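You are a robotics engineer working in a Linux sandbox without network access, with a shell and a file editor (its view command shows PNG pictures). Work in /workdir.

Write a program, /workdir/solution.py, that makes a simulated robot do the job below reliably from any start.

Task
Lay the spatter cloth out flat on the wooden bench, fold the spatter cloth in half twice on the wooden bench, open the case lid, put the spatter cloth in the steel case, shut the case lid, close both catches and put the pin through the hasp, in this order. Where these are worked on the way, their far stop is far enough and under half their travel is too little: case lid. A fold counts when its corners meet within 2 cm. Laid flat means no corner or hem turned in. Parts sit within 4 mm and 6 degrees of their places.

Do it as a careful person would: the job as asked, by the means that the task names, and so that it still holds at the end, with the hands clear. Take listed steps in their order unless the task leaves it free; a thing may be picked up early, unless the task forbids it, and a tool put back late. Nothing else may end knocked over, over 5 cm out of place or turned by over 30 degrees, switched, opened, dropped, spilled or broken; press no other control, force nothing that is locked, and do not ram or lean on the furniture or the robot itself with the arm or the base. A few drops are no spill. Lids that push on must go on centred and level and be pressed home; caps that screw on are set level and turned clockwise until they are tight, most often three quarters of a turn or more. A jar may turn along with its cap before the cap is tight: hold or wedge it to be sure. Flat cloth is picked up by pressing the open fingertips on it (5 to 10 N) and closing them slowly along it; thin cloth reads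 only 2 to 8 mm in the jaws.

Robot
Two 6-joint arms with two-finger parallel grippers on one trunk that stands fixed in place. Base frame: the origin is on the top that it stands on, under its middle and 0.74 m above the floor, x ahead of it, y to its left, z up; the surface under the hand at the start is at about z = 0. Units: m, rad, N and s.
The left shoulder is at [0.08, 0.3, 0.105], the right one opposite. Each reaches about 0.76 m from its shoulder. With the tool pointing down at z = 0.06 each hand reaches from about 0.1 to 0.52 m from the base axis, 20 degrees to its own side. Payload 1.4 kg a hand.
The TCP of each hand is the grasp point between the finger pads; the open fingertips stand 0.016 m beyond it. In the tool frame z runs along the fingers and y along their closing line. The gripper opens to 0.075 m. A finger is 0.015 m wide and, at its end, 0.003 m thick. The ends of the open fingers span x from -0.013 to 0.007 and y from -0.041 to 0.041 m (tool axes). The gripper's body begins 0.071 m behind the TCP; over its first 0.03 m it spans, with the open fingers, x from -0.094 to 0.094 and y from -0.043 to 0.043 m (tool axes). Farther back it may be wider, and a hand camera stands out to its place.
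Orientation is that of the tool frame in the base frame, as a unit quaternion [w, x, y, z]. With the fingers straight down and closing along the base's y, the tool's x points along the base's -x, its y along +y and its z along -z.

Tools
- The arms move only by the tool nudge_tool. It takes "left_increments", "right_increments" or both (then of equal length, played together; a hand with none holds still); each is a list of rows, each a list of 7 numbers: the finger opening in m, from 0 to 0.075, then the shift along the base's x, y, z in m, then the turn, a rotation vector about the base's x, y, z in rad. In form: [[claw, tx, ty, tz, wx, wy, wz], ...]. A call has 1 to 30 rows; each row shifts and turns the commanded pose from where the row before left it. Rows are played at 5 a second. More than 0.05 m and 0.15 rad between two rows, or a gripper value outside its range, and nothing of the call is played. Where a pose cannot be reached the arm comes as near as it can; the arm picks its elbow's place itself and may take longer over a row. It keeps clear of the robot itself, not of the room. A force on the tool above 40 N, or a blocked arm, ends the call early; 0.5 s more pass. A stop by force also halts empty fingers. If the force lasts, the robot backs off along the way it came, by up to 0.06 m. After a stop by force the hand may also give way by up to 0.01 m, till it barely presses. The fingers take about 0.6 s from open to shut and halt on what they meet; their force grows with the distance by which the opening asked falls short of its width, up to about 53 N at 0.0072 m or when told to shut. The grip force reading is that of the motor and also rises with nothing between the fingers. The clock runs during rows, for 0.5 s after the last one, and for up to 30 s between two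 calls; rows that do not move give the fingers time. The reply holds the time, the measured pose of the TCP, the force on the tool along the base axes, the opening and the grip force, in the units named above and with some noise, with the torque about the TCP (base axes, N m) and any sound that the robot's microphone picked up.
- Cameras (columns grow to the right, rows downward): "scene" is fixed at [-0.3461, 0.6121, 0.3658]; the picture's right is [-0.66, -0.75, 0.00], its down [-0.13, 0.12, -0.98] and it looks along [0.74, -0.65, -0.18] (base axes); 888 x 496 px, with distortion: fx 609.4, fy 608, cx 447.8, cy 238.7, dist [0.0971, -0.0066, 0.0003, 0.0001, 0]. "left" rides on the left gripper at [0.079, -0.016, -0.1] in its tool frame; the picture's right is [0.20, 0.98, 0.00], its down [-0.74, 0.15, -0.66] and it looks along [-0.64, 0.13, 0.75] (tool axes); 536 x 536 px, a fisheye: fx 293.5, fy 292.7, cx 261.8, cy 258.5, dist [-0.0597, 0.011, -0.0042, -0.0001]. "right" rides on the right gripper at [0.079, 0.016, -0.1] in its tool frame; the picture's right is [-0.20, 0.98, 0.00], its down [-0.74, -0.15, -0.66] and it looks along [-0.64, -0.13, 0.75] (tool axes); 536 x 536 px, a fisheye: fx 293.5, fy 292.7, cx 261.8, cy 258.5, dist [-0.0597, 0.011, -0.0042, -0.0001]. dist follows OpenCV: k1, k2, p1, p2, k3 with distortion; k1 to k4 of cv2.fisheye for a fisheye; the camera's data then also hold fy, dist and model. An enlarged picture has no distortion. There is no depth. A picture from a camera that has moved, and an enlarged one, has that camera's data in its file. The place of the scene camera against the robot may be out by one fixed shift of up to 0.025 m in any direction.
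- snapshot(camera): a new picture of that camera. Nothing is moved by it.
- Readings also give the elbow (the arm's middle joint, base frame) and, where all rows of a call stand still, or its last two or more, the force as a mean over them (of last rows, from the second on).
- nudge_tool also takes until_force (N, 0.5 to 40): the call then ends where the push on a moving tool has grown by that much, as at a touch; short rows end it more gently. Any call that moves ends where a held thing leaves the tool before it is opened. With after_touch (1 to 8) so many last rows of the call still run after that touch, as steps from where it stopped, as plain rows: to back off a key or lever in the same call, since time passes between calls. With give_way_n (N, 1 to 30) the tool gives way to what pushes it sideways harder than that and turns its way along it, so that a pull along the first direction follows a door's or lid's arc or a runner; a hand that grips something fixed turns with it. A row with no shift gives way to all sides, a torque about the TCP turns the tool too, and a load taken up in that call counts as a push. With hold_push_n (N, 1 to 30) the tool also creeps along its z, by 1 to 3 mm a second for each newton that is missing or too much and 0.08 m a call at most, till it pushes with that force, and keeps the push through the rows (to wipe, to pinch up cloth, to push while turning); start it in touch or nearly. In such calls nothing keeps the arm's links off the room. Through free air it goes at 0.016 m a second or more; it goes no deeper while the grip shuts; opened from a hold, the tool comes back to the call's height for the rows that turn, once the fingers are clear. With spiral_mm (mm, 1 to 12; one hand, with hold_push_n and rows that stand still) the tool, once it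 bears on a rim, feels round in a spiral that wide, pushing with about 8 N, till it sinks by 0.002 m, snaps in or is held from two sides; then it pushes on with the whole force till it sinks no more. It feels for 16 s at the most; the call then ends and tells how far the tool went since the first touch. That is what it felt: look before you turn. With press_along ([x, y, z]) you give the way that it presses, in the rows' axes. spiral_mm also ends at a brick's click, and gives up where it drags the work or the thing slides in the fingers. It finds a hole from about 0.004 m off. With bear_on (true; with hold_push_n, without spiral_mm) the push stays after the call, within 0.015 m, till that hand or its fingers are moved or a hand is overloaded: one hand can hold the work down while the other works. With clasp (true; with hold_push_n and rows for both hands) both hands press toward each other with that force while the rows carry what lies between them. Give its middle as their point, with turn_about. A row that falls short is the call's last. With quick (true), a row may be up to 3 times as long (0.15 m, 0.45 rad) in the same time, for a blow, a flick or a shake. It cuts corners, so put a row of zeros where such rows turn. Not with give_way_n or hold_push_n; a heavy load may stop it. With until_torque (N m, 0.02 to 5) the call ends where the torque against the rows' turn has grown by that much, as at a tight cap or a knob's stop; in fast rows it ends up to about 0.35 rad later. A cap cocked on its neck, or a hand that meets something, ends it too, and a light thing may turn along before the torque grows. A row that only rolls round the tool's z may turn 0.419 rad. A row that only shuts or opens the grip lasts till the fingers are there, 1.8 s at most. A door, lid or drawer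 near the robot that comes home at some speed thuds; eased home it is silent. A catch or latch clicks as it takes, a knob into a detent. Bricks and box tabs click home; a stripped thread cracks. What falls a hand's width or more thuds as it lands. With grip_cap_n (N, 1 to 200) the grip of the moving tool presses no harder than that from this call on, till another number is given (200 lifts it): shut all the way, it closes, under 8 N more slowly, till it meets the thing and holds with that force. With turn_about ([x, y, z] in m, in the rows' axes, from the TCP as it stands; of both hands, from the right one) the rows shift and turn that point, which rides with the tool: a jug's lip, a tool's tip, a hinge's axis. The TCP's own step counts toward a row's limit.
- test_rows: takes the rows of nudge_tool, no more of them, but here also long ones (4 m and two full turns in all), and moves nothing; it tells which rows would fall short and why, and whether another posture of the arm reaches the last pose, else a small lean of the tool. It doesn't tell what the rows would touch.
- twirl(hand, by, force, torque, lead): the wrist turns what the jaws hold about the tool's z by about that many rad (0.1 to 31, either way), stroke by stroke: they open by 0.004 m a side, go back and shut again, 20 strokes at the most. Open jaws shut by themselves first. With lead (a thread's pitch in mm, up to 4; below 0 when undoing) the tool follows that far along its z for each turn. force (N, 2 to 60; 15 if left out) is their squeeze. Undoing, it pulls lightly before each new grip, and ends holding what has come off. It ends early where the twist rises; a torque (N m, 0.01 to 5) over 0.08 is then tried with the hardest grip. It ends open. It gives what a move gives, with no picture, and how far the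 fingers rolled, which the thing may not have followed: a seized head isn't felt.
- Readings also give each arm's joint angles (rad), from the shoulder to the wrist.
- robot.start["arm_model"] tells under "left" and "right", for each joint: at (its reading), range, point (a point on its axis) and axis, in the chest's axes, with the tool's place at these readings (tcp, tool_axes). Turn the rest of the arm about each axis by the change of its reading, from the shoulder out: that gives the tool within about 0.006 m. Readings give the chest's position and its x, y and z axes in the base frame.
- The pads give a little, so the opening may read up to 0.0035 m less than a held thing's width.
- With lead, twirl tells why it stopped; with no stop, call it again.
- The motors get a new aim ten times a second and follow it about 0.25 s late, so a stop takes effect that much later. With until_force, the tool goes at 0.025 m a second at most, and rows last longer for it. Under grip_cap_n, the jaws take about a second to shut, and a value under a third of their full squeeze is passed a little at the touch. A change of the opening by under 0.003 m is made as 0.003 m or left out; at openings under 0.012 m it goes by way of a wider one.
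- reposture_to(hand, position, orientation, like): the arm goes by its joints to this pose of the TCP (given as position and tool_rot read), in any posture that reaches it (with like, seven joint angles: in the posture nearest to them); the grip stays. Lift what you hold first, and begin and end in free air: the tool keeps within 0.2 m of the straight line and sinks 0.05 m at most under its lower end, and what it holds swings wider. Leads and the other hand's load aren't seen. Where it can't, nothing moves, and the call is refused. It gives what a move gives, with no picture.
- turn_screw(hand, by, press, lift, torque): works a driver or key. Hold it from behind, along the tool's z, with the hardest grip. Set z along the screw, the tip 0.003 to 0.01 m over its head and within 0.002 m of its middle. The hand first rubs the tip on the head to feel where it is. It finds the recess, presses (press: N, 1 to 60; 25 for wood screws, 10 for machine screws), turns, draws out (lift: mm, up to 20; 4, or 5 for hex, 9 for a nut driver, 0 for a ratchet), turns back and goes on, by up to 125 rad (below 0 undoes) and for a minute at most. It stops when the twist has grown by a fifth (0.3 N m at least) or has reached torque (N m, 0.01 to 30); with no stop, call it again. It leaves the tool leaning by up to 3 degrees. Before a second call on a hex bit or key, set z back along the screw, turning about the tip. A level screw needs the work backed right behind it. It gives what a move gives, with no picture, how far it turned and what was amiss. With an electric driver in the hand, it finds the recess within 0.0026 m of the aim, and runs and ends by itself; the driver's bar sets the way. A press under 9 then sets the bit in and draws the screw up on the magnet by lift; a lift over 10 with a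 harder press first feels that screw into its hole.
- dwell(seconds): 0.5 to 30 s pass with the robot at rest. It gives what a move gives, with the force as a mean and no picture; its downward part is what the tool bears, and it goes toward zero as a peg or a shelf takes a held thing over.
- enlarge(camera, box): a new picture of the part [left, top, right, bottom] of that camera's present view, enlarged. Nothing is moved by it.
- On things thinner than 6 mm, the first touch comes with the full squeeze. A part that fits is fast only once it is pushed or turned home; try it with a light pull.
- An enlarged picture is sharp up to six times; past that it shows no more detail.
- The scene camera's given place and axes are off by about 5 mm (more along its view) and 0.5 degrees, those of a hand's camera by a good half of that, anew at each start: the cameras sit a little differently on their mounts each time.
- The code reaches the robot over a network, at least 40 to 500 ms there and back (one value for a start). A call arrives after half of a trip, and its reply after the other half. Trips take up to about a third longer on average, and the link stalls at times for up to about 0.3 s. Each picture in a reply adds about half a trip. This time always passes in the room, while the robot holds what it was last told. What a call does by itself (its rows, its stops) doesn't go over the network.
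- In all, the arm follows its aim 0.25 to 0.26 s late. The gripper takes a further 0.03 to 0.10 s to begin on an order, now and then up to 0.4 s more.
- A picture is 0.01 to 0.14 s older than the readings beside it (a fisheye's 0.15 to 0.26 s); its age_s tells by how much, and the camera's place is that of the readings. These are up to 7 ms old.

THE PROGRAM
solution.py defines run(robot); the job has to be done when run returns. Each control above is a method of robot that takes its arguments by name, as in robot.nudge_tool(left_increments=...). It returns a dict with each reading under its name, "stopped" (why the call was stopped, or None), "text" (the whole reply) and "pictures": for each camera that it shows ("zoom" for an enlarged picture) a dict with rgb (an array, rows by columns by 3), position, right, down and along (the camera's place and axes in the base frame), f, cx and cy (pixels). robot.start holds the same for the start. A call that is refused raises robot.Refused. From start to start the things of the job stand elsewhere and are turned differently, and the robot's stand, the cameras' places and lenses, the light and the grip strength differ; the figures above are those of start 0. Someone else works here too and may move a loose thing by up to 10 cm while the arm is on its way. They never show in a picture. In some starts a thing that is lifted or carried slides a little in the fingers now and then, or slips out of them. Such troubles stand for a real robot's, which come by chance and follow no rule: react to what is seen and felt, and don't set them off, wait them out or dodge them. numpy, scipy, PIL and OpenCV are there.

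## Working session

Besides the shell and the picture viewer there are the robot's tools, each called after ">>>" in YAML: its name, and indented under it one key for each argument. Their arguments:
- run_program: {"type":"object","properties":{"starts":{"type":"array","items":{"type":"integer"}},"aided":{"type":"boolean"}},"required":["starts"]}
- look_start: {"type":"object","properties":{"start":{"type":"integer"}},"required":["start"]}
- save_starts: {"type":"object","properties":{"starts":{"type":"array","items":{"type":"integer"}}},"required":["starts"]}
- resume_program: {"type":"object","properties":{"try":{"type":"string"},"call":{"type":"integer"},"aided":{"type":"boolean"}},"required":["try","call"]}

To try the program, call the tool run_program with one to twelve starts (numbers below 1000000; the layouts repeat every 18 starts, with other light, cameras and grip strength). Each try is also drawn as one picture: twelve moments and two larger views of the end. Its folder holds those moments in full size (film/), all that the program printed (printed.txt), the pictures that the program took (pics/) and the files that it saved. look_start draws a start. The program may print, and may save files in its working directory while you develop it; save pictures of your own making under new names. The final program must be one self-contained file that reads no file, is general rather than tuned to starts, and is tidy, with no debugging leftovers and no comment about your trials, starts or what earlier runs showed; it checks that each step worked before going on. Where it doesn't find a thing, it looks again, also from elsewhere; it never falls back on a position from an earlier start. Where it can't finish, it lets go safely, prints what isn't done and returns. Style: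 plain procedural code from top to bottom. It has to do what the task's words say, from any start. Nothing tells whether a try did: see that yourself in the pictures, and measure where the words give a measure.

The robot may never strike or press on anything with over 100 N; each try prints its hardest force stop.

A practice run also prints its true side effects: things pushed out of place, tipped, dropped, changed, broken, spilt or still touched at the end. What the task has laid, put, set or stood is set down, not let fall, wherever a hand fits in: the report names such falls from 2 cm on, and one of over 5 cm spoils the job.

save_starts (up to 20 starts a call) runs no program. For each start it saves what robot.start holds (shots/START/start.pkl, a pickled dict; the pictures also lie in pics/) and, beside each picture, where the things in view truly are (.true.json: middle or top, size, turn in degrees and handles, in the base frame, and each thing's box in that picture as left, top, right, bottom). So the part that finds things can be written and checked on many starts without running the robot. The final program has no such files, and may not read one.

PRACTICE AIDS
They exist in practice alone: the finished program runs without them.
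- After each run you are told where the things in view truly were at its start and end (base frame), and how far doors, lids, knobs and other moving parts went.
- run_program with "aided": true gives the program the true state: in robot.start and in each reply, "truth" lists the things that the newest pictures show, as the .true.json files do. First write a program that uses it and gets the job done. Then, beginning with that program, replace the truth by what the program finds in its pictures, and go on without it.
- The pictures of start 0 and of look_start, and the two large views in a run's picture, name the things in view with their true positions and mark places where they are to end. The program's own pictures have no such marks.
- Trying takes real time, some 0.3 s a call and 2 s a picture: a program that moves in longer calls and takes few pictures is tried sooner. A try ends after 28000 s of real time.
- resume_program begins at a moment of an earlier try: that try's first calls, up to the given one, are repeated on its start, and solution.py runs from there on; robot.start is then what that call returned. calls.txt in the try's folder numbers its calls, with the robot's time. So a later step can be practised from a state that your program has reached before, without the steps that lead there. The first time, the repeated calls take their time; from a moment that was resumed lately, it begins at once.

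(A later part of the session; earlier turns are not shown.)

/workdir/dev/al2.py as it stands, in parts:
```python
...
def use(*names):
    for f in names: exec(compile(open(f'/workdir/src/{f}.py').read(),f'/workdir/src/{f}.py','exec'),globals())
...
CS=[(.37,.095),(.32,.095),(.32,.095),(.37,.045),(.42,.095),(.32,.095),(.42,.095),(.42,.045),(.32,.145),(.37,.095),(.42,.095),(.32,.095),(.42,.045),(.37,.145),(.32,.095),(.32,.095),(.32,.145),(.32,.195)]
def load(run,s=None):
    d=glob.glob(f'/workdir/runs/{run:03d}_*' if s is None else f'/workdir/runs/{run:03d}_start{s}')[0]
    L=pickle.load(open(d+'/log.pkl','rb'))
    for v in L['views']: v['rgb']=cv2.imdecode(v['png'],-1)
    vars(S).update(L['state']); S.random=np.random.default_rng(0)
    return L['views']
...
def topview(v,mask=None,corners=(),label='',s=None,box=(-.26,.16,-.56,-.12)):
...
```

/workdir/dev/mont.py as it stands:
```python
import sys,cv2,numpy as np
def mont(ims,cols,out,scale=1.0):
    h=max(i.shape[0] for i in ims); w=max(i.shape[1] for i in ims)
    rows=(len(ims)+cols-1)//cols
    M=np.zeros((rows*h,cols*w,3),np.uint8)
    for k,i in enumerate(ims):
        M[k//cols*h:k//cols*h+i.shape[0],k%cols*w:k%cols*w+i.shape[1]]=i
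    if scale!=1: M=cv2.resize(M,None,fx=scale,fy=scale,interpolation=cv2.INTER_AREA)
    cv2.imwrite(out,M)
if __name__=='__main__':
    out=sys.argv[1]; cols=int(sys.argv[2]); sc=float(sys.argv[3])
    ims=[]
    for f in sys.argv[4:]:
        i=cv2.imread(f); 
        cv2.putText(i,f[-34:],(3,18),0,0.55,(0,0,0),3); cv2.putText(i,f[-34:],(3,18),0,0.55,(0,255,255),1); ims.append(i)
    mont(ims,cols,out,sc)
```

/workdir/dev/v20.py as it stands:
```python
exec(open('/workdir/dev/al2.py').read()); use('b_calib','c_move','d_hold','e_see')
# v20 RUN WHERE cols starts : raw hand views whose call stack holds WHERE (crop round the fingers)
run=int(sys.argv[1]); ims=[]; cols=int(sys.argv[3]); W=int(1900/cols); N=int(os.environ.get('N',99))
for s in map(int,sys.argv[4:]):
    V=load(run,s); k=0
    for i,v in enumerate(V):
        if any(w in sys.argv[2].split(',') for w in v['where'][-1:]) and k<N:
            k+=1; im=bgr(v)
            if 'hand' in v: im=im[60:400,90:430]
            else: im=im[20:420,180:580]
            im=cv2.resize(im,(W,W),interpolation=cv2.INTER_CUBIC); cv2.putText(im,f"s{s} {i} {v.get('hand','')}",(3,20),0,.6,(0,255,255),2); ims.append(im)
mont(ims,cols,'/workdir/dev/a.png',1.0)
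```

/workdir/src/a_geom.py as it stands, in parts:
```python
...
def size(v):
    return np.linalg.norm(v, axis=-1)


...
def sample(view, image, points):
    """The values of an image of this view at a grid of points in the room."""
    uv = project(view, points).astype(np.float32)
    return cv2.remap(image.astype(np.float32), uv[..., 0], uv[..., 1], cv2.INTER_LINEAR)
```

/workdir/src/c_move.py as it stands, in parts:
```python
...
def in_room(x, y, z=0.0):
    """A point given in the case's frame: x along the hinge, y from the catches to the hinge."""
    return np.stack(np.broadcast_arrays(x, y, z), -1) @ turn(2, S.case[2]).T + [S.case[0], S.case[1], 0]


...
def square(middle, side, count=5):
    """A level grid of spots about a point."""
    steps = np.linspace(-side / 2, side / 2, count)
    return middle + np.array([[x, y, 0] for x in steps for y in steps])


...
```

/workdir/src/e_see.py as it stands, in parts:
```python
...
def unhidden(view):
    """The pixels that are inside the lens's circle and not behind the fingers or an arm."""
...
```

View /workdir/dev/a1.png

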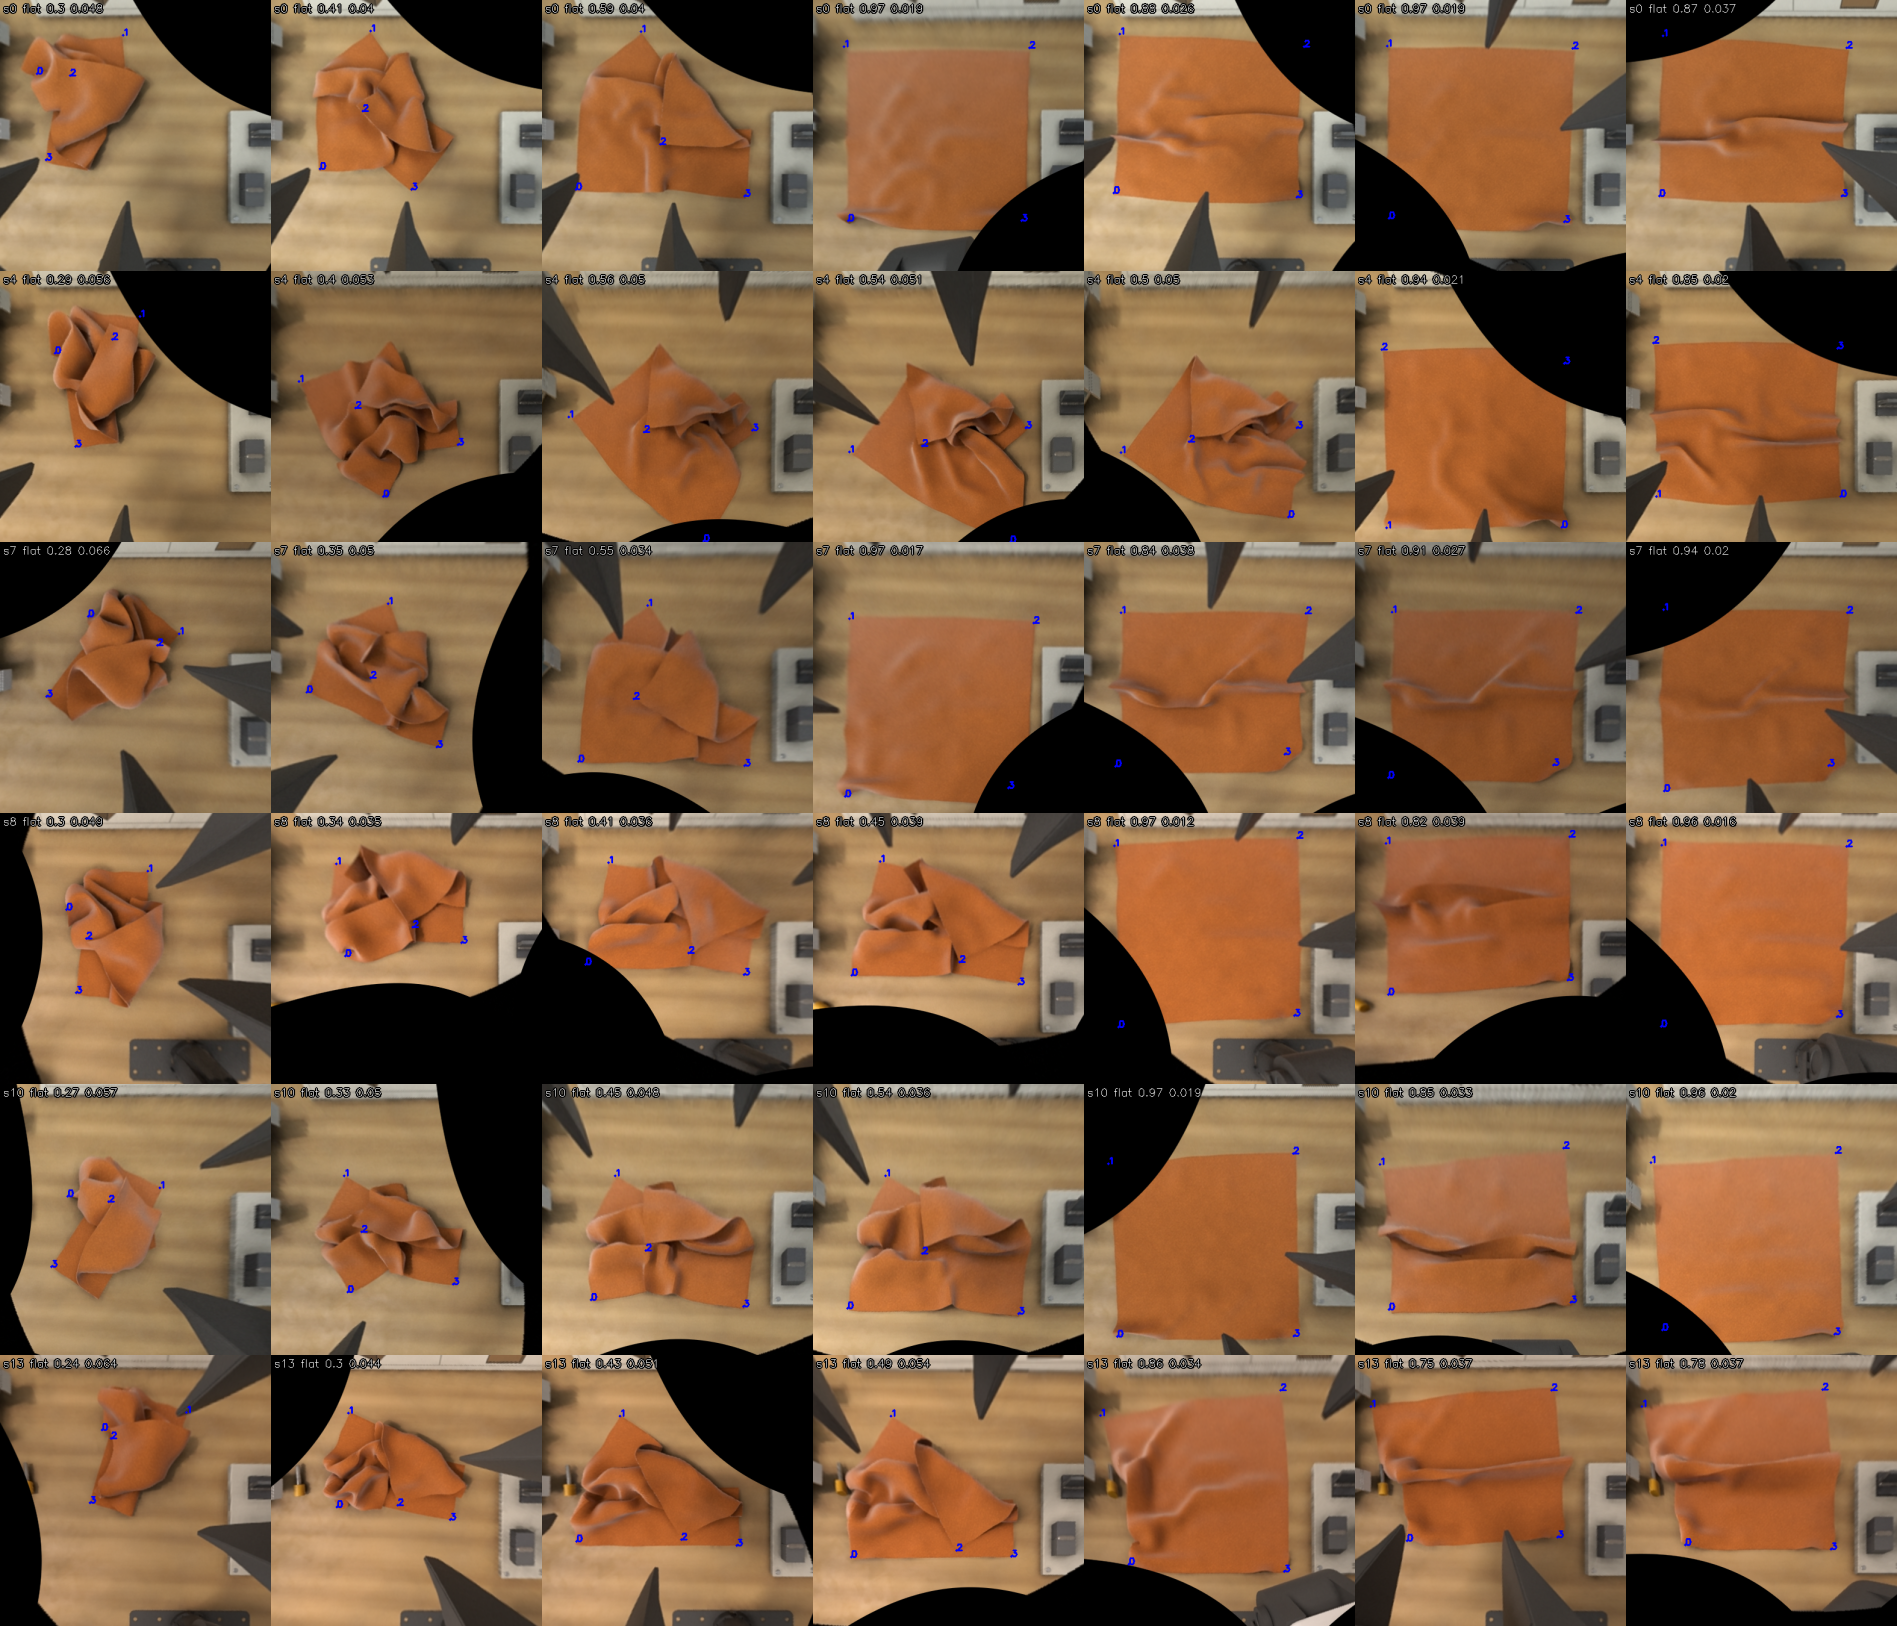

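View /workdir/dev/a2.png

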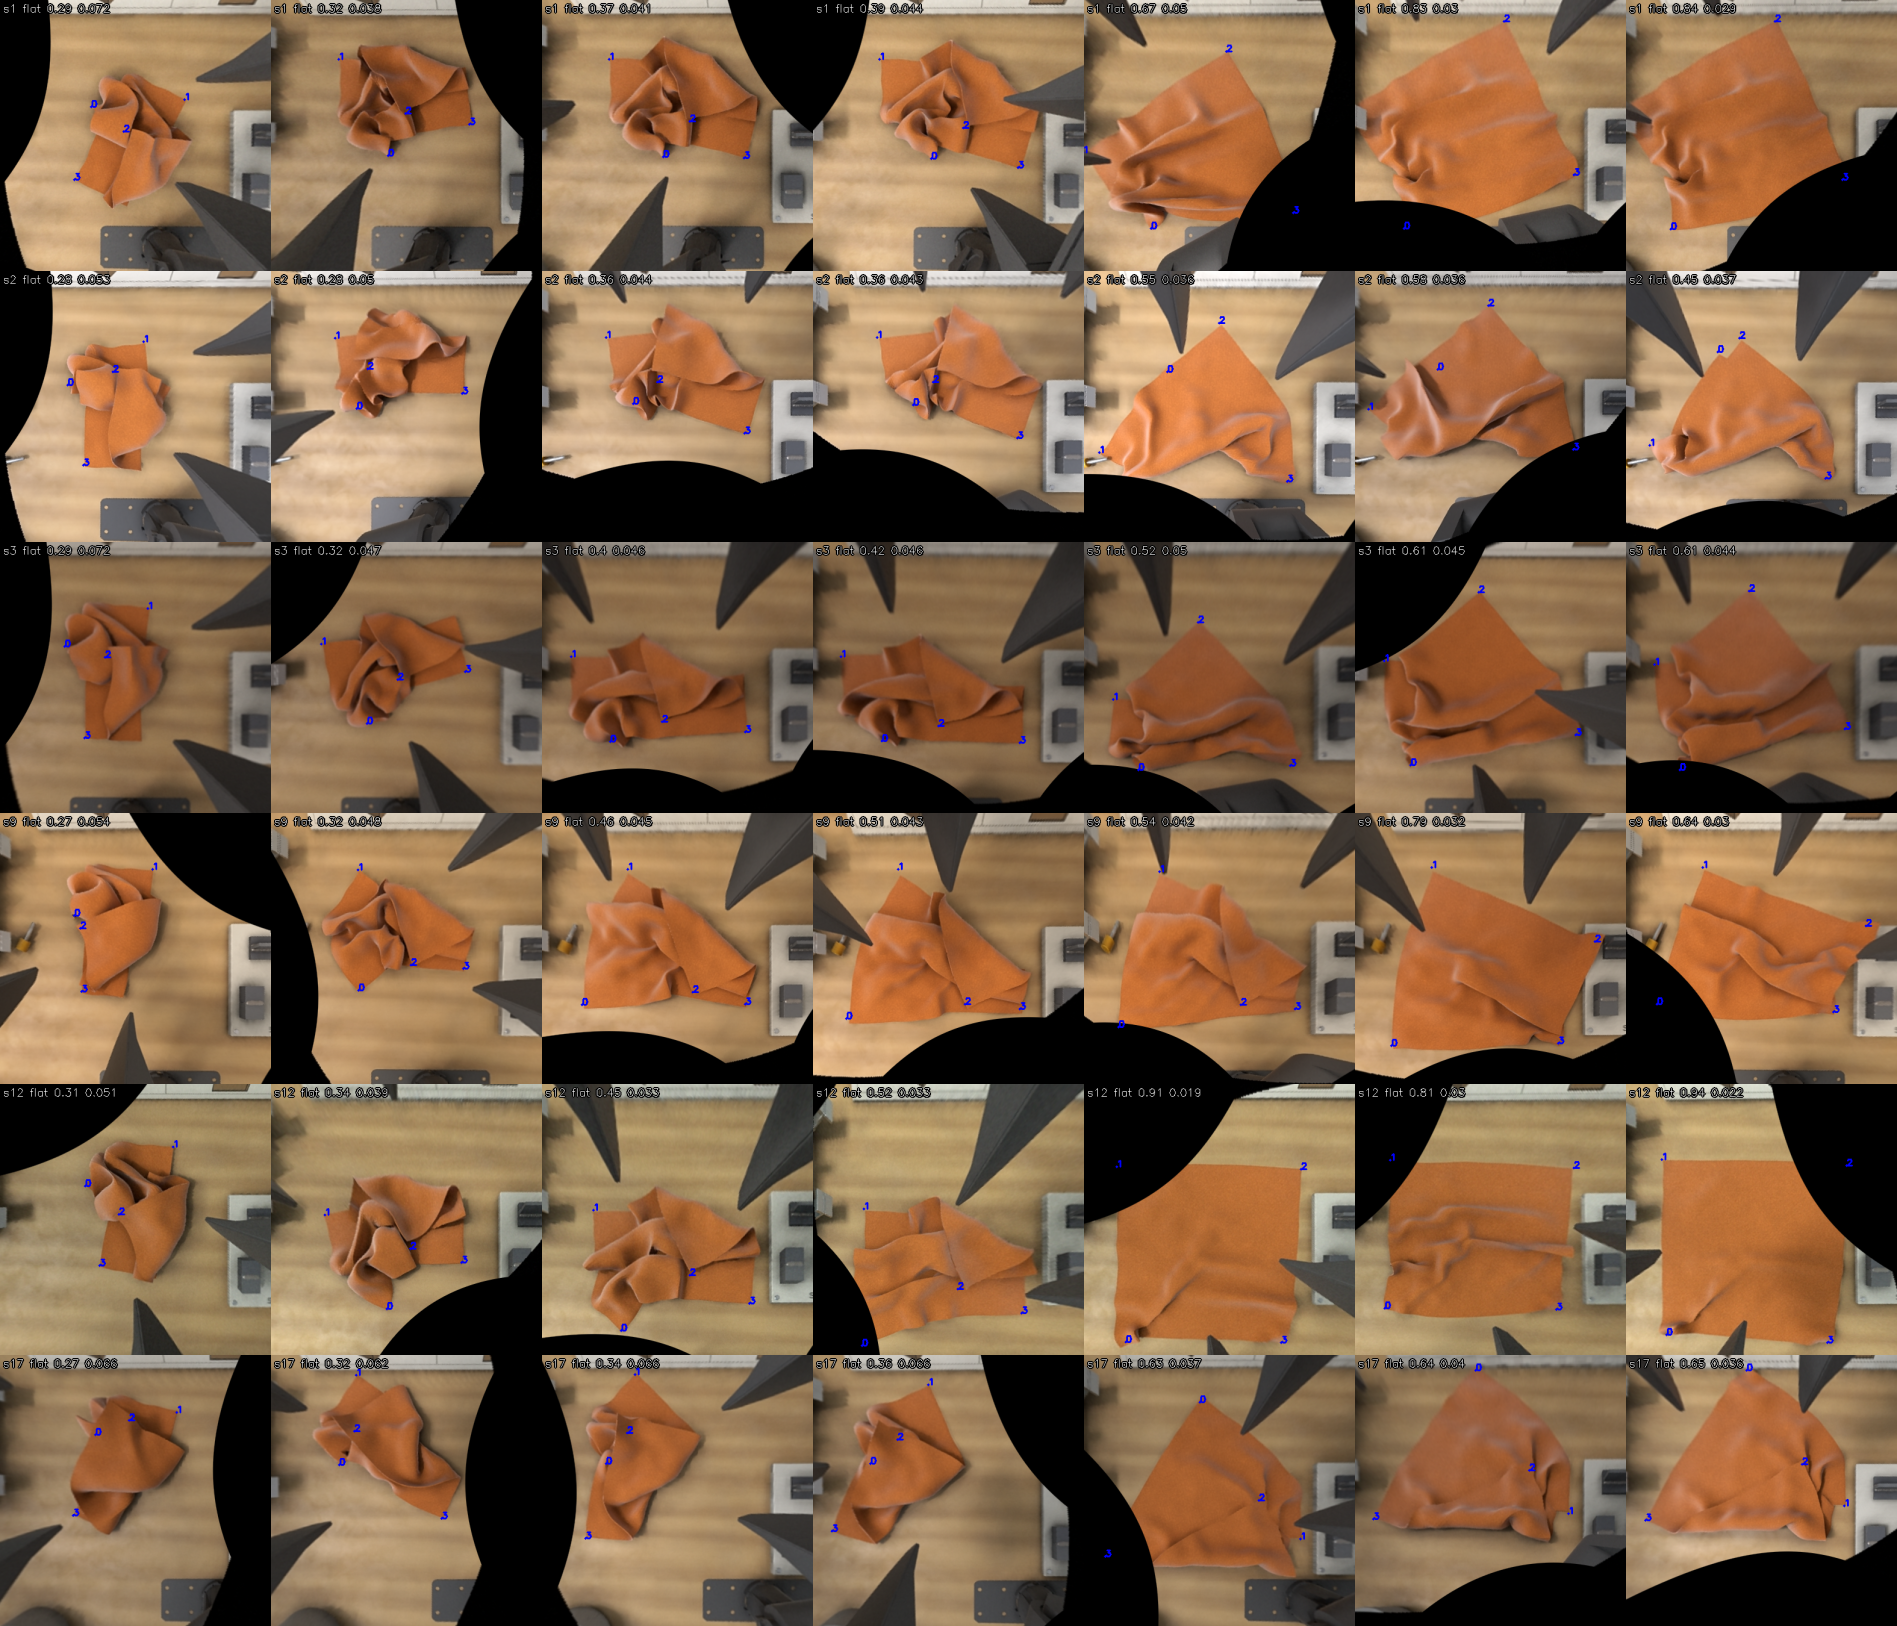

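```bash
cd /workdir/dev; N=4 python v20.py 20 lay_sheet 8 0 7 8 10 12 4; grep -n "lay_sheet" ../runs/020_start8/log.txt | cut -c1-230 | head -40
```

```text
151:[113 t=192 w=351]     lay_sheet/hang/carry l 15 tip [0.1018,-0.2216,0.296] F [-2.4,1.2,-3.4] w 0.0023 57.9 
152:[113 t=192 w=351]     lay_sheet/hang/carry r 15 tip [0.1031,-0.4522,0.3003] F [-1.2,-0.3,-2.0] w 0.002 58.4 
153:[114 t=192 w=353]   view 28 None lay_flat/lay_sheet/hang [[0.107,-0.212,0.28],[0.141,-0.201,0.042],[0.074,-0.49,0.029],[0.1,-0.461,0.298]] 0.16 0.315
154:[115 t=193 w=356]     lay_flat/lay_sheet/stretch l 3 tip [0.1024,-0.2189,0.2967] F [1.2,-2.0,1.6] w 0.0023 58.4 
155:[115 t=193 w=356]     lay_flat/lay_sheet/stretch r 3 tip [0.1033,-0.4535,0.3006] F [-0.7,2.2,-1.0] w 0.002 57.8 
157:[116 t=194 w=360]     lay_flat/lay_sheet/stretch l 3 tip [0.1024,-0.2147,0.2971] F [1.7,-2.7,0.8] w 0.0023 57.7 
158:[116 t=194 w=360]     lay_flat/lay_sheet/stretch r 3 tip [0.1042,-0.4559,0.3009] F [-2.0,0.3,-1.8] w 0.002 57.8 
160:[117 t=196 w=363]     lay_flat/lay_sheet/stretch l 3 tip [0.1026,-0.212,0.2974] F [1.5,-1.7,1.5] w 0.0023 57.8 
161:[117 t=196 w=363]     lay_flat/lay_sheet/stretch r 3 tip [0.1039,-0.4586,0.3009] F [-1.1,0.7,-1.0] w 0.002 58.2 
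163:[118 t=197 w=366]     lay_flat/lay_sheet/stretch l 3 tip [0.1024,-0.2101,0.2976] F [1.3,-2.3,1.8] w 0.0023 58.2 
164:[118 t=197 w=366]     lay_flat/lay_sheet/stretch r 3 tip [0.1033,-0.4609,0.3006] F [0.0,1.2,-1.5] w 0.002 58.2 
166:[119 t=198 w=368]     lay_flat/lay_sheet/stretch l 3 tip [0.1019,-0.2091,0.2979] F [0.9,-2.8,1.4] w 0.0023 58.1 
167:[119 t=198 w=368]     lay_flat/lay_sheet/stretch r 3 tip [0.1036,-0.4619,0.3019] F [-0.2,0.0,-0.6] w 0.002 58.5 
169:[120 t=199 w=373]     lay_flat/lay_sheet/stretch l 3 tip [0.1015,-0.2086,0.2976] F [0.9,-2.5,0.8] w 0.0023 57.9 
170:[120 t=199 w=373]     lay_flat/lay_sheet/stretch r 3 tip [0.1034,-0.462,0.301] F [-1.4,2.0,-1.2] w 0.002 57.3 
172:[121 t=200 w=376]     lay_flat/lay_sheet/stretch l 3 tip [0.1018,-0.2073,0.299] F [2.3,-3.4,1.5] w 0.0023 58.1 
173:[121 t=200 w=376]     lay_flat/lay_sheet/stretch r 3 tip [0.1024,-0.4631,0.3023] F [0.1,1.7,-1.9] w 0.002 57.6 
175:[122 t=201 w=380]     lay_flat/lay_sheet/stretch l 3 tip [0.1014,-0.2075,0.2979] F [1.3,-3.3,1.6] w 0.0023 57.8 
176:[122 t=201 w=380]     lay_flat/lay_sheet/stretch r 3 tip [0.1022,-0.4633,0.3025] F [-1.5,3.5,-1.8] w 0.002 58.4 
180:[123 t=203 w=385]     lay_sheet/draw/carry l 2 tip [0.1227,-0.2047,0.2938] F [1.0,-2.7,1.1] w 0.0023 58.6 
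181:[123 t=203 w=385]     lay_sheet/draw/carry r 2 tip [0.1225,-0.4601,0.2807] F [-0.6,1.5,-1.8] w 0.002 58 
182:[124 t=203 w=388]     lay_flat/lay_sheet/draw/settle l 1 tip [0.1269,-0.2071,0.2692] F [2.4,-5.2,2.4] w 0.0023 57.5 
183:[124 t=203 w=388]     lay_flat/lay_sheet/draw/settle r 1 tip [0.1271,-0.4625,0.2844] F [-1.8,1.5,-2.9] w 0.002 58.2 
184:[125 t=204 w=390]     lay_flat/lay_sheet/draw/settle l 1 tip [0.1247,-0.2044,0.2984] F [-2.4,1.6,-2.2] w 0.0023 57.9 
185:[125 t=204 w=390]     lay_flat/lay_sheet/draw/settle r 1 tip [0.1274,-0.4576,0.2833] F [0.9,1.3,1.9] w 0.002 57.8 
186:[126 t=205 w=392]     lay_flat/lay_sheet/draw/settle l 1 tip [0.1283,-0.2066,0.2675] F [2.9,-3.6,1.7] w 0.0023 58.4 
187:[126 t=205 w=392]     lay_flat/lay_sheet/draw/settle r 1 tip [0.1255,-0.4602,0.2806] F [1.7,-0.1,1.9] w 0.002 57.9 
188:[127 t=206 w=395]     lay_flat/lay_sheet/draw/settle l 1 tip [0.1246,-0.2067,0.2953] F [-1.5,1.1,-2.6] w 0.0023 58.1 
189:[127 t=206 w=395]     lay_flat/lay_sheet/draw/settle r 1 tip [0.1254,-0.4578,0.2799] F [-0.2,1.0,-0.3] w 0.002 57.9 
192:[128 t=212 w=416]     lay_sheet/draw/carry l 22 tip [-0.164,-0.2071,0.024] F [0.7,0.5,0.2] w 0.0023 58.1 
193:[128 t=212 w=416]     lay_sheet/draw/carry r 22 tip [-0.163,-0.4613,0.0269] F [-0.5,0.4,0.2] w 0.002 57.7 
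194:[129 t=213 w=418]     lay_flat/lay_sheet/draw/settle l 1 tip [-0.1674,-0.2068,0.019] F [-0.3,-0.5,1.2] w 0.0023 58 
195:[129 t=213 w=418]     lay_flat/lay_sheet/draw/settle r 1 tip [-0.1713,-0.4587,0.0207] F [0.3,-0.8,0.2] w 0.002 57.7 
196:[130 t=214 w=420]     lay_flat/lay_sheet/draw/settle r 1 tip [-0.1689,-0.4582,0.0194] F [-0.4,-0.5,0.4] w 0.002 58.3 
199:[131 t=215 w=424]     lay_sheet/draw/carry l 2 tip [-0.1751,-0.207,0.0105] F [0.0,2.2,0.2] w 0.0023 58.6 
200:[131 t=215 w=424]     lay_sheet/draw/carry r 2 tip [-0.1776,-0.4588,0.0099] F [0.0,0.1,1.1] w 0.002 58.1 
201:[132 t=215 w=426]   view 29 left main/lay_flat/lay_sheet [[-0.175,-0.184,0.002],[0.095,-0.18,0.001],[0.107,-0.485,0.001],[-0.175,-0.467,0.006]] 0.93 0.023
202:[133 t=215 w=427]   view 30 right main/lay_flat/lay_sheet [[-0.175,-0.184,0.002],[0.095,-0.18,0.001],[0.107,-0.485,0.001],[-0.175,-0.467,0.006]] 0.93 0.023
203:[134 t=216 w=431]     lay_flat/lay_sheet/let_go/fingers l 4 tip [-0.1785,-0.2073,0.0092] F [0.1,-0.5,0.7] w 0.0403 0.1 
204:[134 t=216 w=431]     lay_flat/lay_sheet/let_go/fingers r 4 tip [-0.1849,-0.4583,0.0132] F [-0.5,-0.2,2.1] w 0.0399 0 
```

View /workdir/dev/a.png

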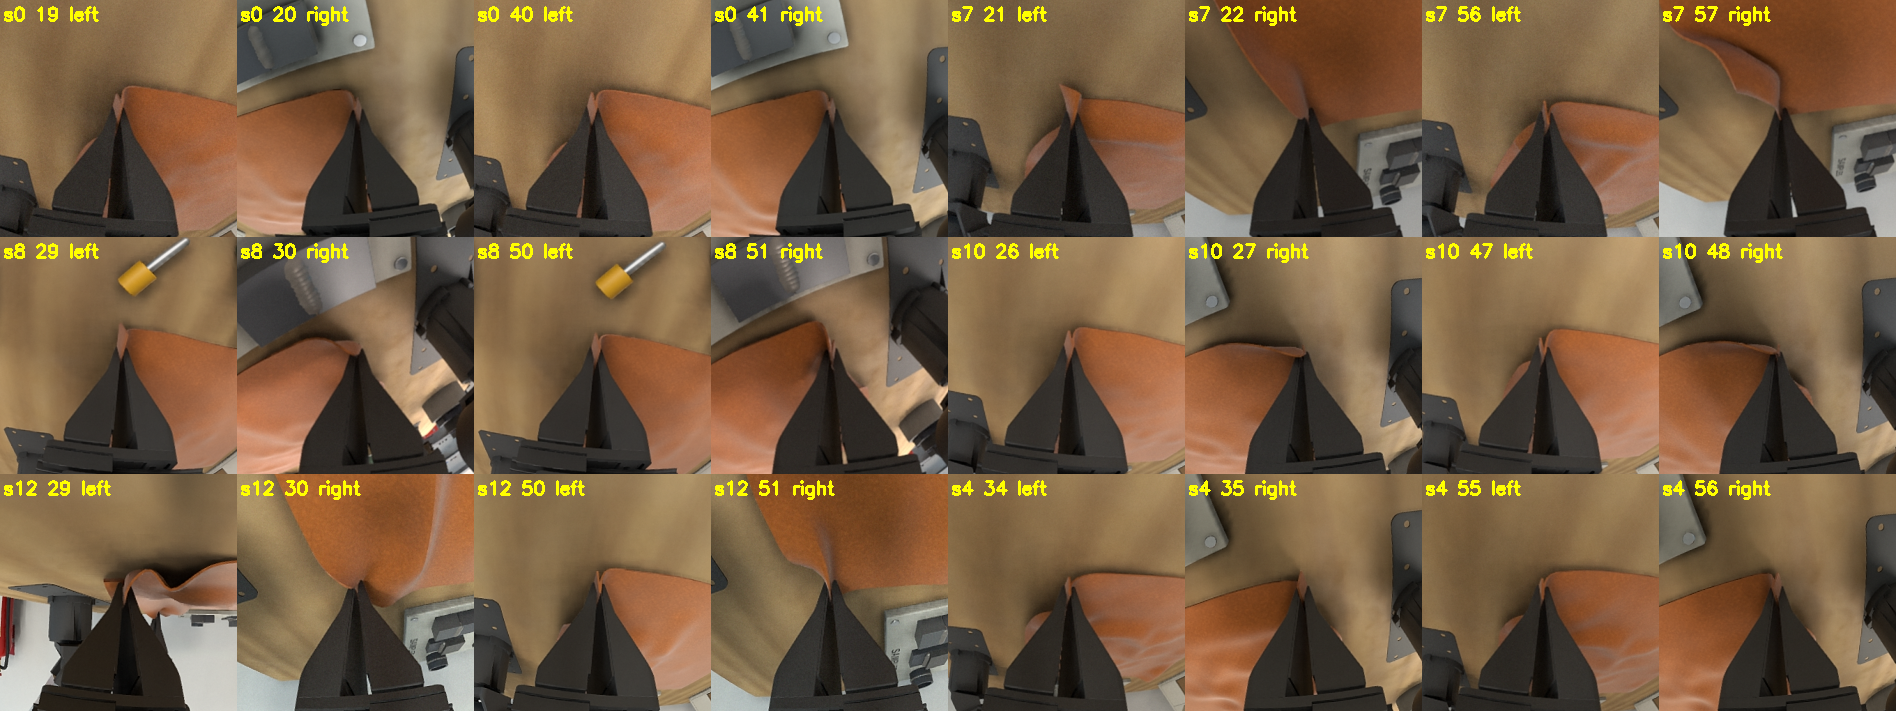

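```bash
cd /workdir/dev; cat al2.py; cat > v21.py <<'E'
exec(open('/workdir/dev/al2.py').read()); use('b_calib','c_move','d_hold','e_see')
# v21 RUN cols starts: zoom on the two near corners in tagged states with lies_open>LO
run=int(sys.argv[1]); ims=[]; cols=int(sys.argv[2]); W=int(1900/cols); LO=float(os.environ.get('LO',.935)); N=int(os.environ.get('N',2))
for s in map(int,sys.argv[3:]):
    V=load(run,s); k=0
    for i,v in enumerate(V):
        T=v['truth'].get('spatter cloth')
        if 'tag' in v and T['lies_open']>LO and k<N:
            k+=1
            both=[u for u in V[max(i-3,0):i+1] if u.get('hand')=='right' and u['where'][-1]=='look_over']
            c=np.array(T['own_corners'])-[*CS[s%18],0]; near=c[np.argsort(c[:,0])[:2]]; near=near[np.argsort(-near[:,1])]
            for p in near:
                P=in_room(*p)
                us=[u for u in both if (sample(u,unhidden(u),square(P,.03).reshape(-1,1,3))>.99).all()]
                if not us: ims.append(np.zeros((W,W,3),np.uint8)); continue
                u=min(us,key=lambda u:size(u['eye']-P))
                ims.append(cv2.resize(topview(u,label=f"s{s} z{p[2]*1000:.0f}",s=s,box=(p[0]-.03,p[0]+.07,p[1]-.05,p[1]+.05)),(W,W),interpolation=cv2.INTER_CUBIC))
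mont(ims,cols,'/workdir/dev/a.png',1.0)
E
python v21.py 20 8 0 7 8 10 12 4
```

```text
import sys,glob,json,os,pickle,time
sys.path.insert(0,'/workdir/dev')
from mont import mont
def use(*names):
    for f in names: exec(compile(open(f'/workdir/src/{f}.py').read(),f'/workdir/src/{f}.py','exec'),globals())
use('a_geom')
np.set_printoptions(suppress=True,precision=4,linewidth=170)
def oldshots(d):
    out=[]; last=None
    for e in pickle.load(open(d+'/log.pkl','rb')):
        if 'left_position' in e: last=e
        if 'rgb' in e and e['cam'] in SIDE:
            c=dict(e['pictures'][e['cam']]); c.update(rgb=e['rgb'],hand=e['cam'],q=read_joints(last,e['cam']),grip=last[e['cam']+'_grip_width'],tag=e['tag'],truth=e.get('truth')); out.append(c)
    return out
def startpkl(s): return pickle.load(open(f'/workdir/shots/{s}/start.pkl','rb'))
CS=[(.37,.095),(.32,.095),(.32,.095),(.37,.045),(.42,.095),(.32,.095),(.42,.095),(.42,.045),(.32,.145),(.37,.095),(.42,.095),(.32,.095),(.42,.045),(.37,.145),(.32,.095),(.32,.095),(.32,.145),(.32,.195)]
def load(run,s=None):
    d=glob.glob(f'/workdir/runs/{run:03d}_*' if s is None else f'/workdir/runs/{run:03d}_start{s}')[0]
    L=pickle.load(open(d+'/log.pkl','rb'))
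    for v in L['views']: v['rgb']=cv2.imdecode(v['png'],-1)
    vars(S).update(L['state']); S.random=np.random.default_rng(0)
    return L['views']
def bgr(v,label=''):
    im=v['rgb'][...,::-1].copy()
    if label: cv2.putText(im,str(label),(3,20),0,0.6,(0,0,0),4); cv2.putText(im,str(label),(3,20),0,0.6,(0,255,255),1)
    return im
def dots(im,v,P,col=(255,0,255),r=2):
    for u in project(v,np.reshape(P,(-1,3))):
        if np.isfinite(u).all() and abs(u).max()<5000: cv2.circle(im,tuple(u.round().astype(int)),r,col,-1)
    return im
def to_map(P):
    l=in_case(P); return np.stack([(l[...,1]-MAP_Y[0])/CELL,(l[...,0]-MAP_X[0])/CELL],-1)
def topview(v,mask=None,corners=(),label='',s=None,box=(-.26,.16,-.56,-.12)):
    im=sample(v,v['rgb'],map_points())[...,::-1].astype(np.uint8).copy()
    if mask is not None: cv2.drawContours(im,[outline(mask)],-1,(255,255,255),1)
    a=((np.array(box[:2])-MAP_X[0])/CELL).round().astype(int); b=((np.array(box[2:])-MAP_Y[0])/CELL).round().astype(int)
    im=im[a[0]:a[1],b[0]:b[1]][::-1,::-1].copy()
    px=lambda P:tuple((np.array([b[1]-1,a[1]-1])-to_map(P)).round().astype(int))
    for c in corners:
        for e in c['edges']: cv2.line(im,px(c['point']),px(c['point']+e['along']*e['run']),(0,255,0),1)
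        cv2.putText(im,f"{c['doubt']:.1f}",px(c['point']-c['inward']*0.02),0,0.5,(0,0,0),2)
    t=v['truth'].get('spatter cloth')
    if t and s is not None:
        for k,c in enumerate(np.array(t['own_corners'])-[*CS[s%18],0]):
            p=px(in_room(*c)); cv2.circle(im,p,2,(255,0,0),-1); cv2.putText(im,str(k),p,0,0.5,(255,0,0),2)
        label=f"{label} {t['lies_open']} {t['top_z']}"
    cv2.putText(im,str(label),(5,20),0,0.6,(0,0,0),4); cv2.putText(im,str(label),(5,20),0,0.6,(255,255,255),1)
    return im
```

View /workdir/dev/a.png

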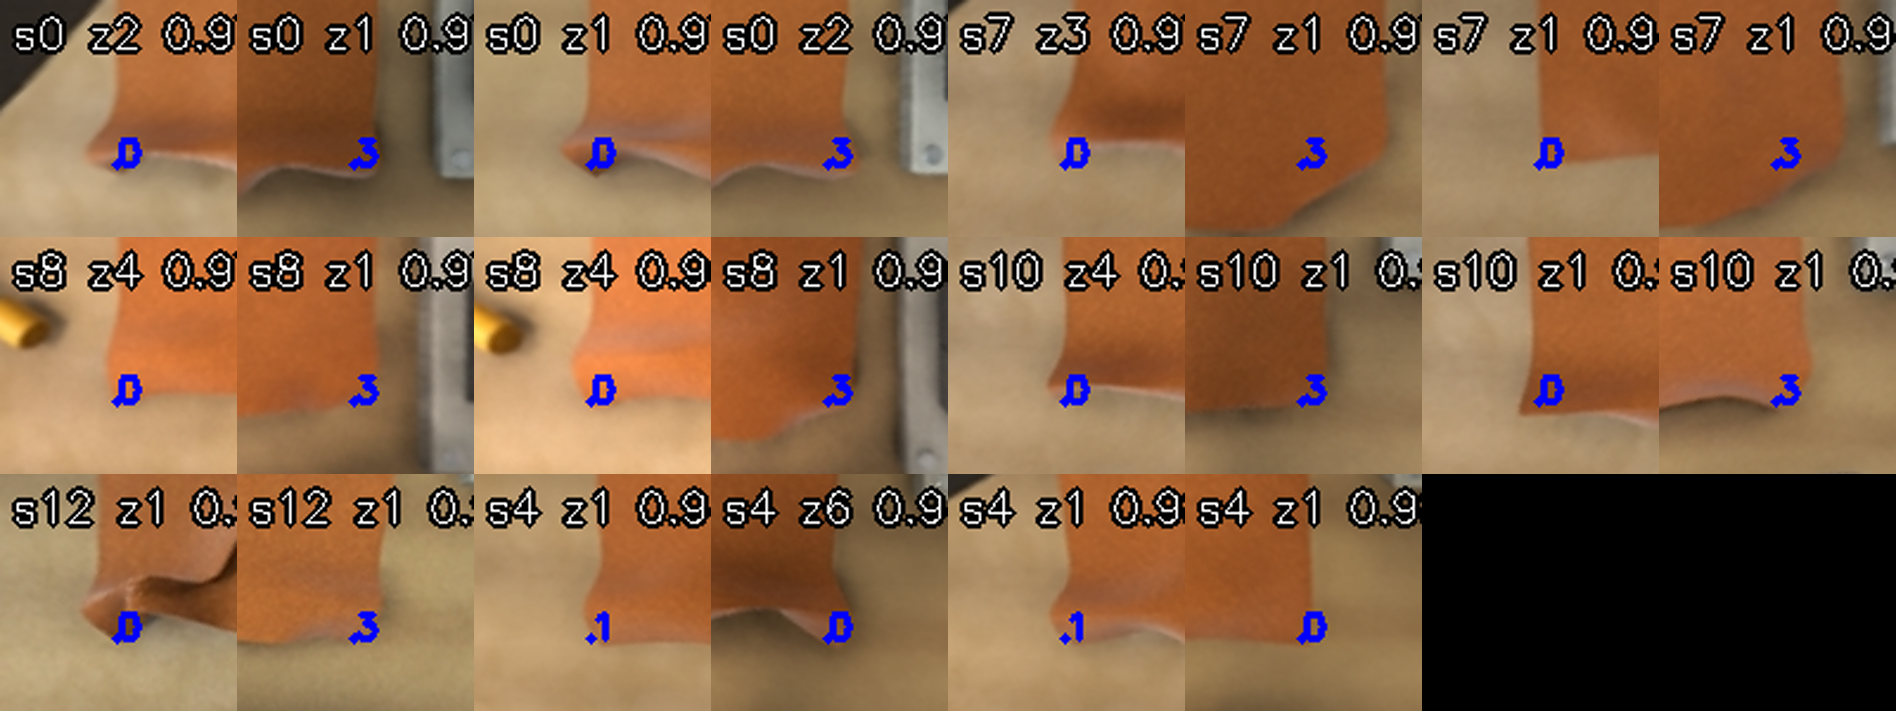

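```bash
cd /workdir/dev; grep -n "def lay_sheet" -A22 ../src/old/f_flat_x10.py | head -50; grep -n "def let_go" -A8 ../runs/018_start0/solution.py; for s in 0 3 4 7 10 12; do grep -E "let_go|STATE laid|lay_sheet/carry [lr]" ../runs/018_start$s/log.txt | cut -c1-200 | head -9; echo; done
```

```text
109:def lay_sheet(far):
110-    """Lay the hanging cloth toward the robot, its far hem at the case frame's x = `far`."""
111-    hang = CLOTH - BITE
112-    places = hang_by_hem(far)
113-    if places is None:
114-        return False
115-    draw(places, [(0.02, hang + 0.02), (0.01, hang - 0.005), (-0.03, hang - 0.03), (-0.13, hang - 0.1), (-0.21, hang - 0.19),
116-                  (-hang - 0.01, 0.012)])
117-    look("left"); look("right")  # dev
118-    let_go(SIDE)
119-    return True
724:def let_go(hands, opening=0.04, outward=0.0):
725-    """Open the fingers where they are and lift them clear."""
726-    fingers(hands, [0.012, opening / 2, opening, opening])
727-    carry({hand: [tip_pose(hand)[0] + 0.07 * UP + in_room(outward, 0) - in_room(0, 0)] for hand in hands})
728-
729-
730-# ---------------------------------------------------------------- seeing the cloth
731-
732-CLOTH = 0.30  # its side
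[116 t=214 w=436]     near_hem/lay_sheet/let_go/fingers l 4 tip [-0.1909,-0.203,0.0248] F [-0.4,-0.6,0.1] w 0.0403 0.1 
[116 t=214 w=436]     near_hem/lay_sheet/let_go/fingers r 4 tip [-0.1994,-0.4812,0.0167] F [-1.1,0.2,-0.5] w 0.0397 0.1 
[117 t=216 w=441]     lay_sheet/let_go/carry l 4 tip [-0.1912,-0.2025,0.0891] F [0.7,-3.9,0.7] w 0.0403 0 
[117 t=216 w=441]     lay_sheet/let_go/carry r 4 tip [-0.1942,-0.4849,0.0859] F [0.1,-0.8,-0.5] w 0.0397 0 
[122 t=227 w=459] STATE laid 0.98 0.01 [[-0.231,-0.202,0.001],[0.073,-0.206,0.001],[0.06,-0.513,0.001],[-0.236,-0.493,0.001]] last 24
[143 t=276 w=606]     hang_and_lay/let_go/fingers l 4 tip [-0.1383,-0.2267,0.0104] F [-0.1,-1.1,0.5] w 0.0304 0.1 
[143 t=276 w=606]     hang_and_lay/let_go/fingers r 4 tip [-0.1544,-0.4814,0.0154] F [1.2,0.3,0.7] w 0.0306 0.1 
[144 t=278 w=611]     hang_and_lay/let_go/carry l 4 tip [-0.1394,-0.2255,0.0719] F [2.2,-3.4,0.7] w 0.0304 0.1 
[144 t=278 w=611]     hang_and_lay/let_go/carry r 4 tip [-0.1551,-0.4797,0.0812] F [0.5,0.1,-1.6] w 0.0306 0 

[106 t=214 w=474]     near_hem/lay_sheet/let_go/fingers l 4 tip [-0.1927,-0.2053,0.026] F [0.0,-0.7,0.7] w 0.04 0 
[106 t=214 w=474]     near_hem/lay_sheet/let_go/fingers r 4 tip [-0.19,-0.4788,0.0187] F [-0.3,0.6,1.0] w 0.04 0.2 
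[107 t=216 w=477]     lay_sheet/let_go/carry l 4 tip [-0.1919,-0.2037,0.0898] F [-0.3,2.4,-1.4] w 0.04 0.1 
[107 t=216 w=477]     lay_sheet/let_go/carry r 4 tip [-0.1935,-0.4784,0.083] F [0.3,-0.6,-0.1] w 0.04 0.1 
[113 t=234 w=496] STATE laid 0.98 0.013 [[-0.224,-0.191,0.01],[0.076,-0.186,0.001],[0.082,-0.49,0.001],[-0.218,-0.483,0.001]] last 24
[134 t=315 w=720]     hang_and_lay/let_go/fingers l 4 tip [-0.1274,-0.2222,0.012] F [-0.9,2.8,-0.1] w 0.0302 0 
[134 t=315 w=720]     hang_and_lay/let_go/fingers r 4 tip [-0.1259,-0.471,0.0146] F [1.0,-0.6,0.2] w 0.0295 0.1 
[135 t=317 w=724]     hang_and_lay/let_go/carry l 4 tip [-0.1283,-0.2235,0.0704] F [-0.4,1.3,-0.9] w 0.0302 0 
[135 t=317 w=724]     hang_and_lay/let_go/carry r 4 tip [-0.1289,-0.4733,0.0811] F [-0.1,0.7,-0.8] w 0.0295 0 

[95 t=184 w=403]     near_hem/lay_sheet/let_go/fingers l 4 tip [-0.2411,-0.2071,0.029] F [-0.8,0.3,0.1] w 0.0403 0.1 
[95 t=184 w=403]     near_hem/lay_sheet/let_go/fingers r 4 tip [-0.2431,-0.4801,0.0155] F [0.8,-0.7,0.8] w 0.0397 0.1 
[96 t=186 w=406]     lay_sheet/let_go/carry l 4 tip [-0.2418,-0.205,0.088] F [1.7,-2.8,0.6] w 0.0403 0.1 
[96 t=186 w=406]     lay_sheet/let_go/carry r 4 tip [-0.2447,-0.481,0.0823] F [-0.5,-0.2,-0.3] w 0.0397 0.1 
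[101 t=197 w=425] STATE laid 1 0.01 [[-0.287,-0.204,0.001],[0.018,-0.185,0.001],[0.029,-0.49,0.009],[-0.268,-0.496,0.001]] last 21
[123 t=238 w=545]     hang_and_lay/let_go/fingers l 4 tip [-0.1886,-0.2252,0.0152] F [-0.4,1.9,0.3] w 0.0302 0.1 
[123 t=238 w=545]     hang_and_lay/let_go/fingers r 4 tip [-0.1863,-0.4751,0.0144] F [1.8,-0.1,0.0] w 0.0294 0 
[124 t=240 w=550]     hang_and_lay/let_go/carry l 4 tip [-0.1893,-0.2239,0.0734] F [1.9,-5.1,0.4] w 0.0302 0.1 
[124 t=240 w=550]     hang_and_lay/let_go/carry r 4 tip [-0.1886,-0.4733,0.0803] F [-0.4,0.2,-0.9] w 0.0294 0 

[91 t=161 w=353]     near_hem/lay_sheet/let_go/fingers l 4 tip [-0.2371,-0.2033,0.0252] F [0.4,1.4,-0.4] w 0.0402 0.1 
[91 t=161 w=353]     near_hem/lay_sheet/let_go/fingers r 4 tip [-0.2404,-0.4781,0.0149] F [-0.1,0.5,-0.1] w 0.0402 0.1 
[92 t=163 w=357]     lay_sheet/let_go/carry l 4 tip [-0.2377,-0.2044,0.09] F [-1.0,2.8,-1.7] w 0.0402 0.1 
[92 t=163 w=357]     lay_sheet/let_go/carry r 4 tip [-0.2405,-0.4778,0.0845] F [-0.1,-0.8,0.4] w 0.0402 0.1 
[97 t=173 w=375] STATE laid 0.98 0.019 [[-0.284,-0.203,0.001],[0.015,-0.181,0.001],[0.033,-0.487,0.001],[-0.267,-0.494,0.001]] last 21
[118 t=214 w=503]     hang_and_lay/let_go/fingers l 4 tip [-0.1777,-0.2358,0.011] F [0.7,-0.6,0.2] w 0.03 0.1 
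[118 t=214 w=503]     hang_and_lay/let_go/fingers r 4 tip [-0.1808,-0.4779,0.0147] F [1.1,-0.3,0.3] w 0.03 0.1 
[119 t=215 w=508]     hang_and_lay/let_go/carry l 4 tip [-0.1832,-0.2371,0.0743] F [-0.8,3.5,-1.2] w 0.03 0 
[119 t=215 w=508]     hang_and_lay/let_go/carry r 4 tip [-0.1824,-0.4764,0.0809] F [-0.3,-0.6,-1.0] w 0.03 0.1 

[93 t=164 w=368]     near_hem/lay_sheet/let_go/fingers l 4 tip [-0.237,-0.204,0.0178] F [-0.7,1.0,0.4] w 0.0403 0.1 
[93 t=164 w=368]     near_hem/lay_sheet/let_go/fingers r 4 tip [-0.2475,-0.4779,0.0137] F [-1.4,0.3,-0.1] w 0.04 0.1 
[94 t=166 w=373]     lay_sheet/let_go/carry l 4 tip [-0.2372,-0.2025,0.0773] F [1.0,1.5,-0.7] w 0.0403 0 
[94 t=166 w=373]     lay_sheet/let_go/carry r 4 tip [-0.2423,-0.4802,0.0831] F [-1.1,-1.2,-0.4] w 0.04 0 
[99 t=177 w=391] STATE laid 0.98 0.014 [[-0.272,-0.203,0.001],[0.032,-0.21,0.001],[0.026,-0.511,0.002],[-0.271,-0.496,0.001]] last 21
[121 t=222 w=527]     hang_and_lay/let_go/fingers l 4 tip [-0.1706,-0.2369,0.0099] F [0.3,-0.3,-0.7] w 0.0302 0.1 
[121 t=222 w=527]     hang_and_lay/let_go/fingers r 4 tip [-0.189,-0.4829,0.0144] F [1.6,-0.2,0.1] w 0.0301 0 
[122 t=223 w=533]     hang_and_lay/let_go/carry l 4 tip [-0.1715,-0.2365,0.0694] F [0.3,1.0,-1.0] w 0.0302 0.1 
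[122 t=223 w=533]     hang_and_lay/let_go/carry r 4 tip [-0.1903,-0.4815,0.0809] F [-0.6,-1.0,-1.1] w 0.0301 0.1 

[115 t=235 w=488]     near_hem/lay_sheet/let_go/fingers l 4 tip [-0.2384,-0.2057,0.0281] F [1.3,-1.1,0.4] w 0.0403 0 
[115 t=235 w=488]     near_hem/lay_sheet/let_go/fingers r 4 tip [-0.2369,-0.4821,0.0143] F [0.2,0.0,0.3] w 0.0403 0.1 
[116 t=237 w=493]     lay_sheet/let_go/carry l 4 tip [-0.2404,-0.2059,0.089] F [0.0,-3.4,0.6] w 0.0403 0.1 
[116 t=237 w=493]     lay_sheet/let_go/carry r 4 tip [-0.2387,-0.4812,0.0816] F [0.5,0.3,0.3] w 0.0403 0.1 
[121 t=249 w=510] STATE laid 0.97 0.02 [[-0.274,-0.205,0.006],[0.02,-0.195,0.001],[0.028,-0.498,0.001],[-0.24,-0.491,0.001]] last 24
[144 t=304 w=662]     hang_and_lay/let_go/fingers l 4 tip [-0.1715,-0.2318,0.019] F [-1.7,2.4,-0.1] w 0.0304 0 
[144 t=304 w=662]     hang_and_lay/let_go/fingers r 4 tip [-0.171,-0.4779,0.0138] F [0.0,0.0,-1.3] w 0.03 0.1 
[145 t=306 w=667]     hang_and_lay/let_go/carry l 4 tip [-0.174,-0.2328,0.0737] F [1.1,-4.3,1.0] w 0.0304 0.1 
[145 t=306 w=667]     hang_and_lay/let_go/carry r 4 tip [-0.1738,-0.4774,0.0772] F [0.8,-0.6,-0.2] w 0.03 0.1 
```

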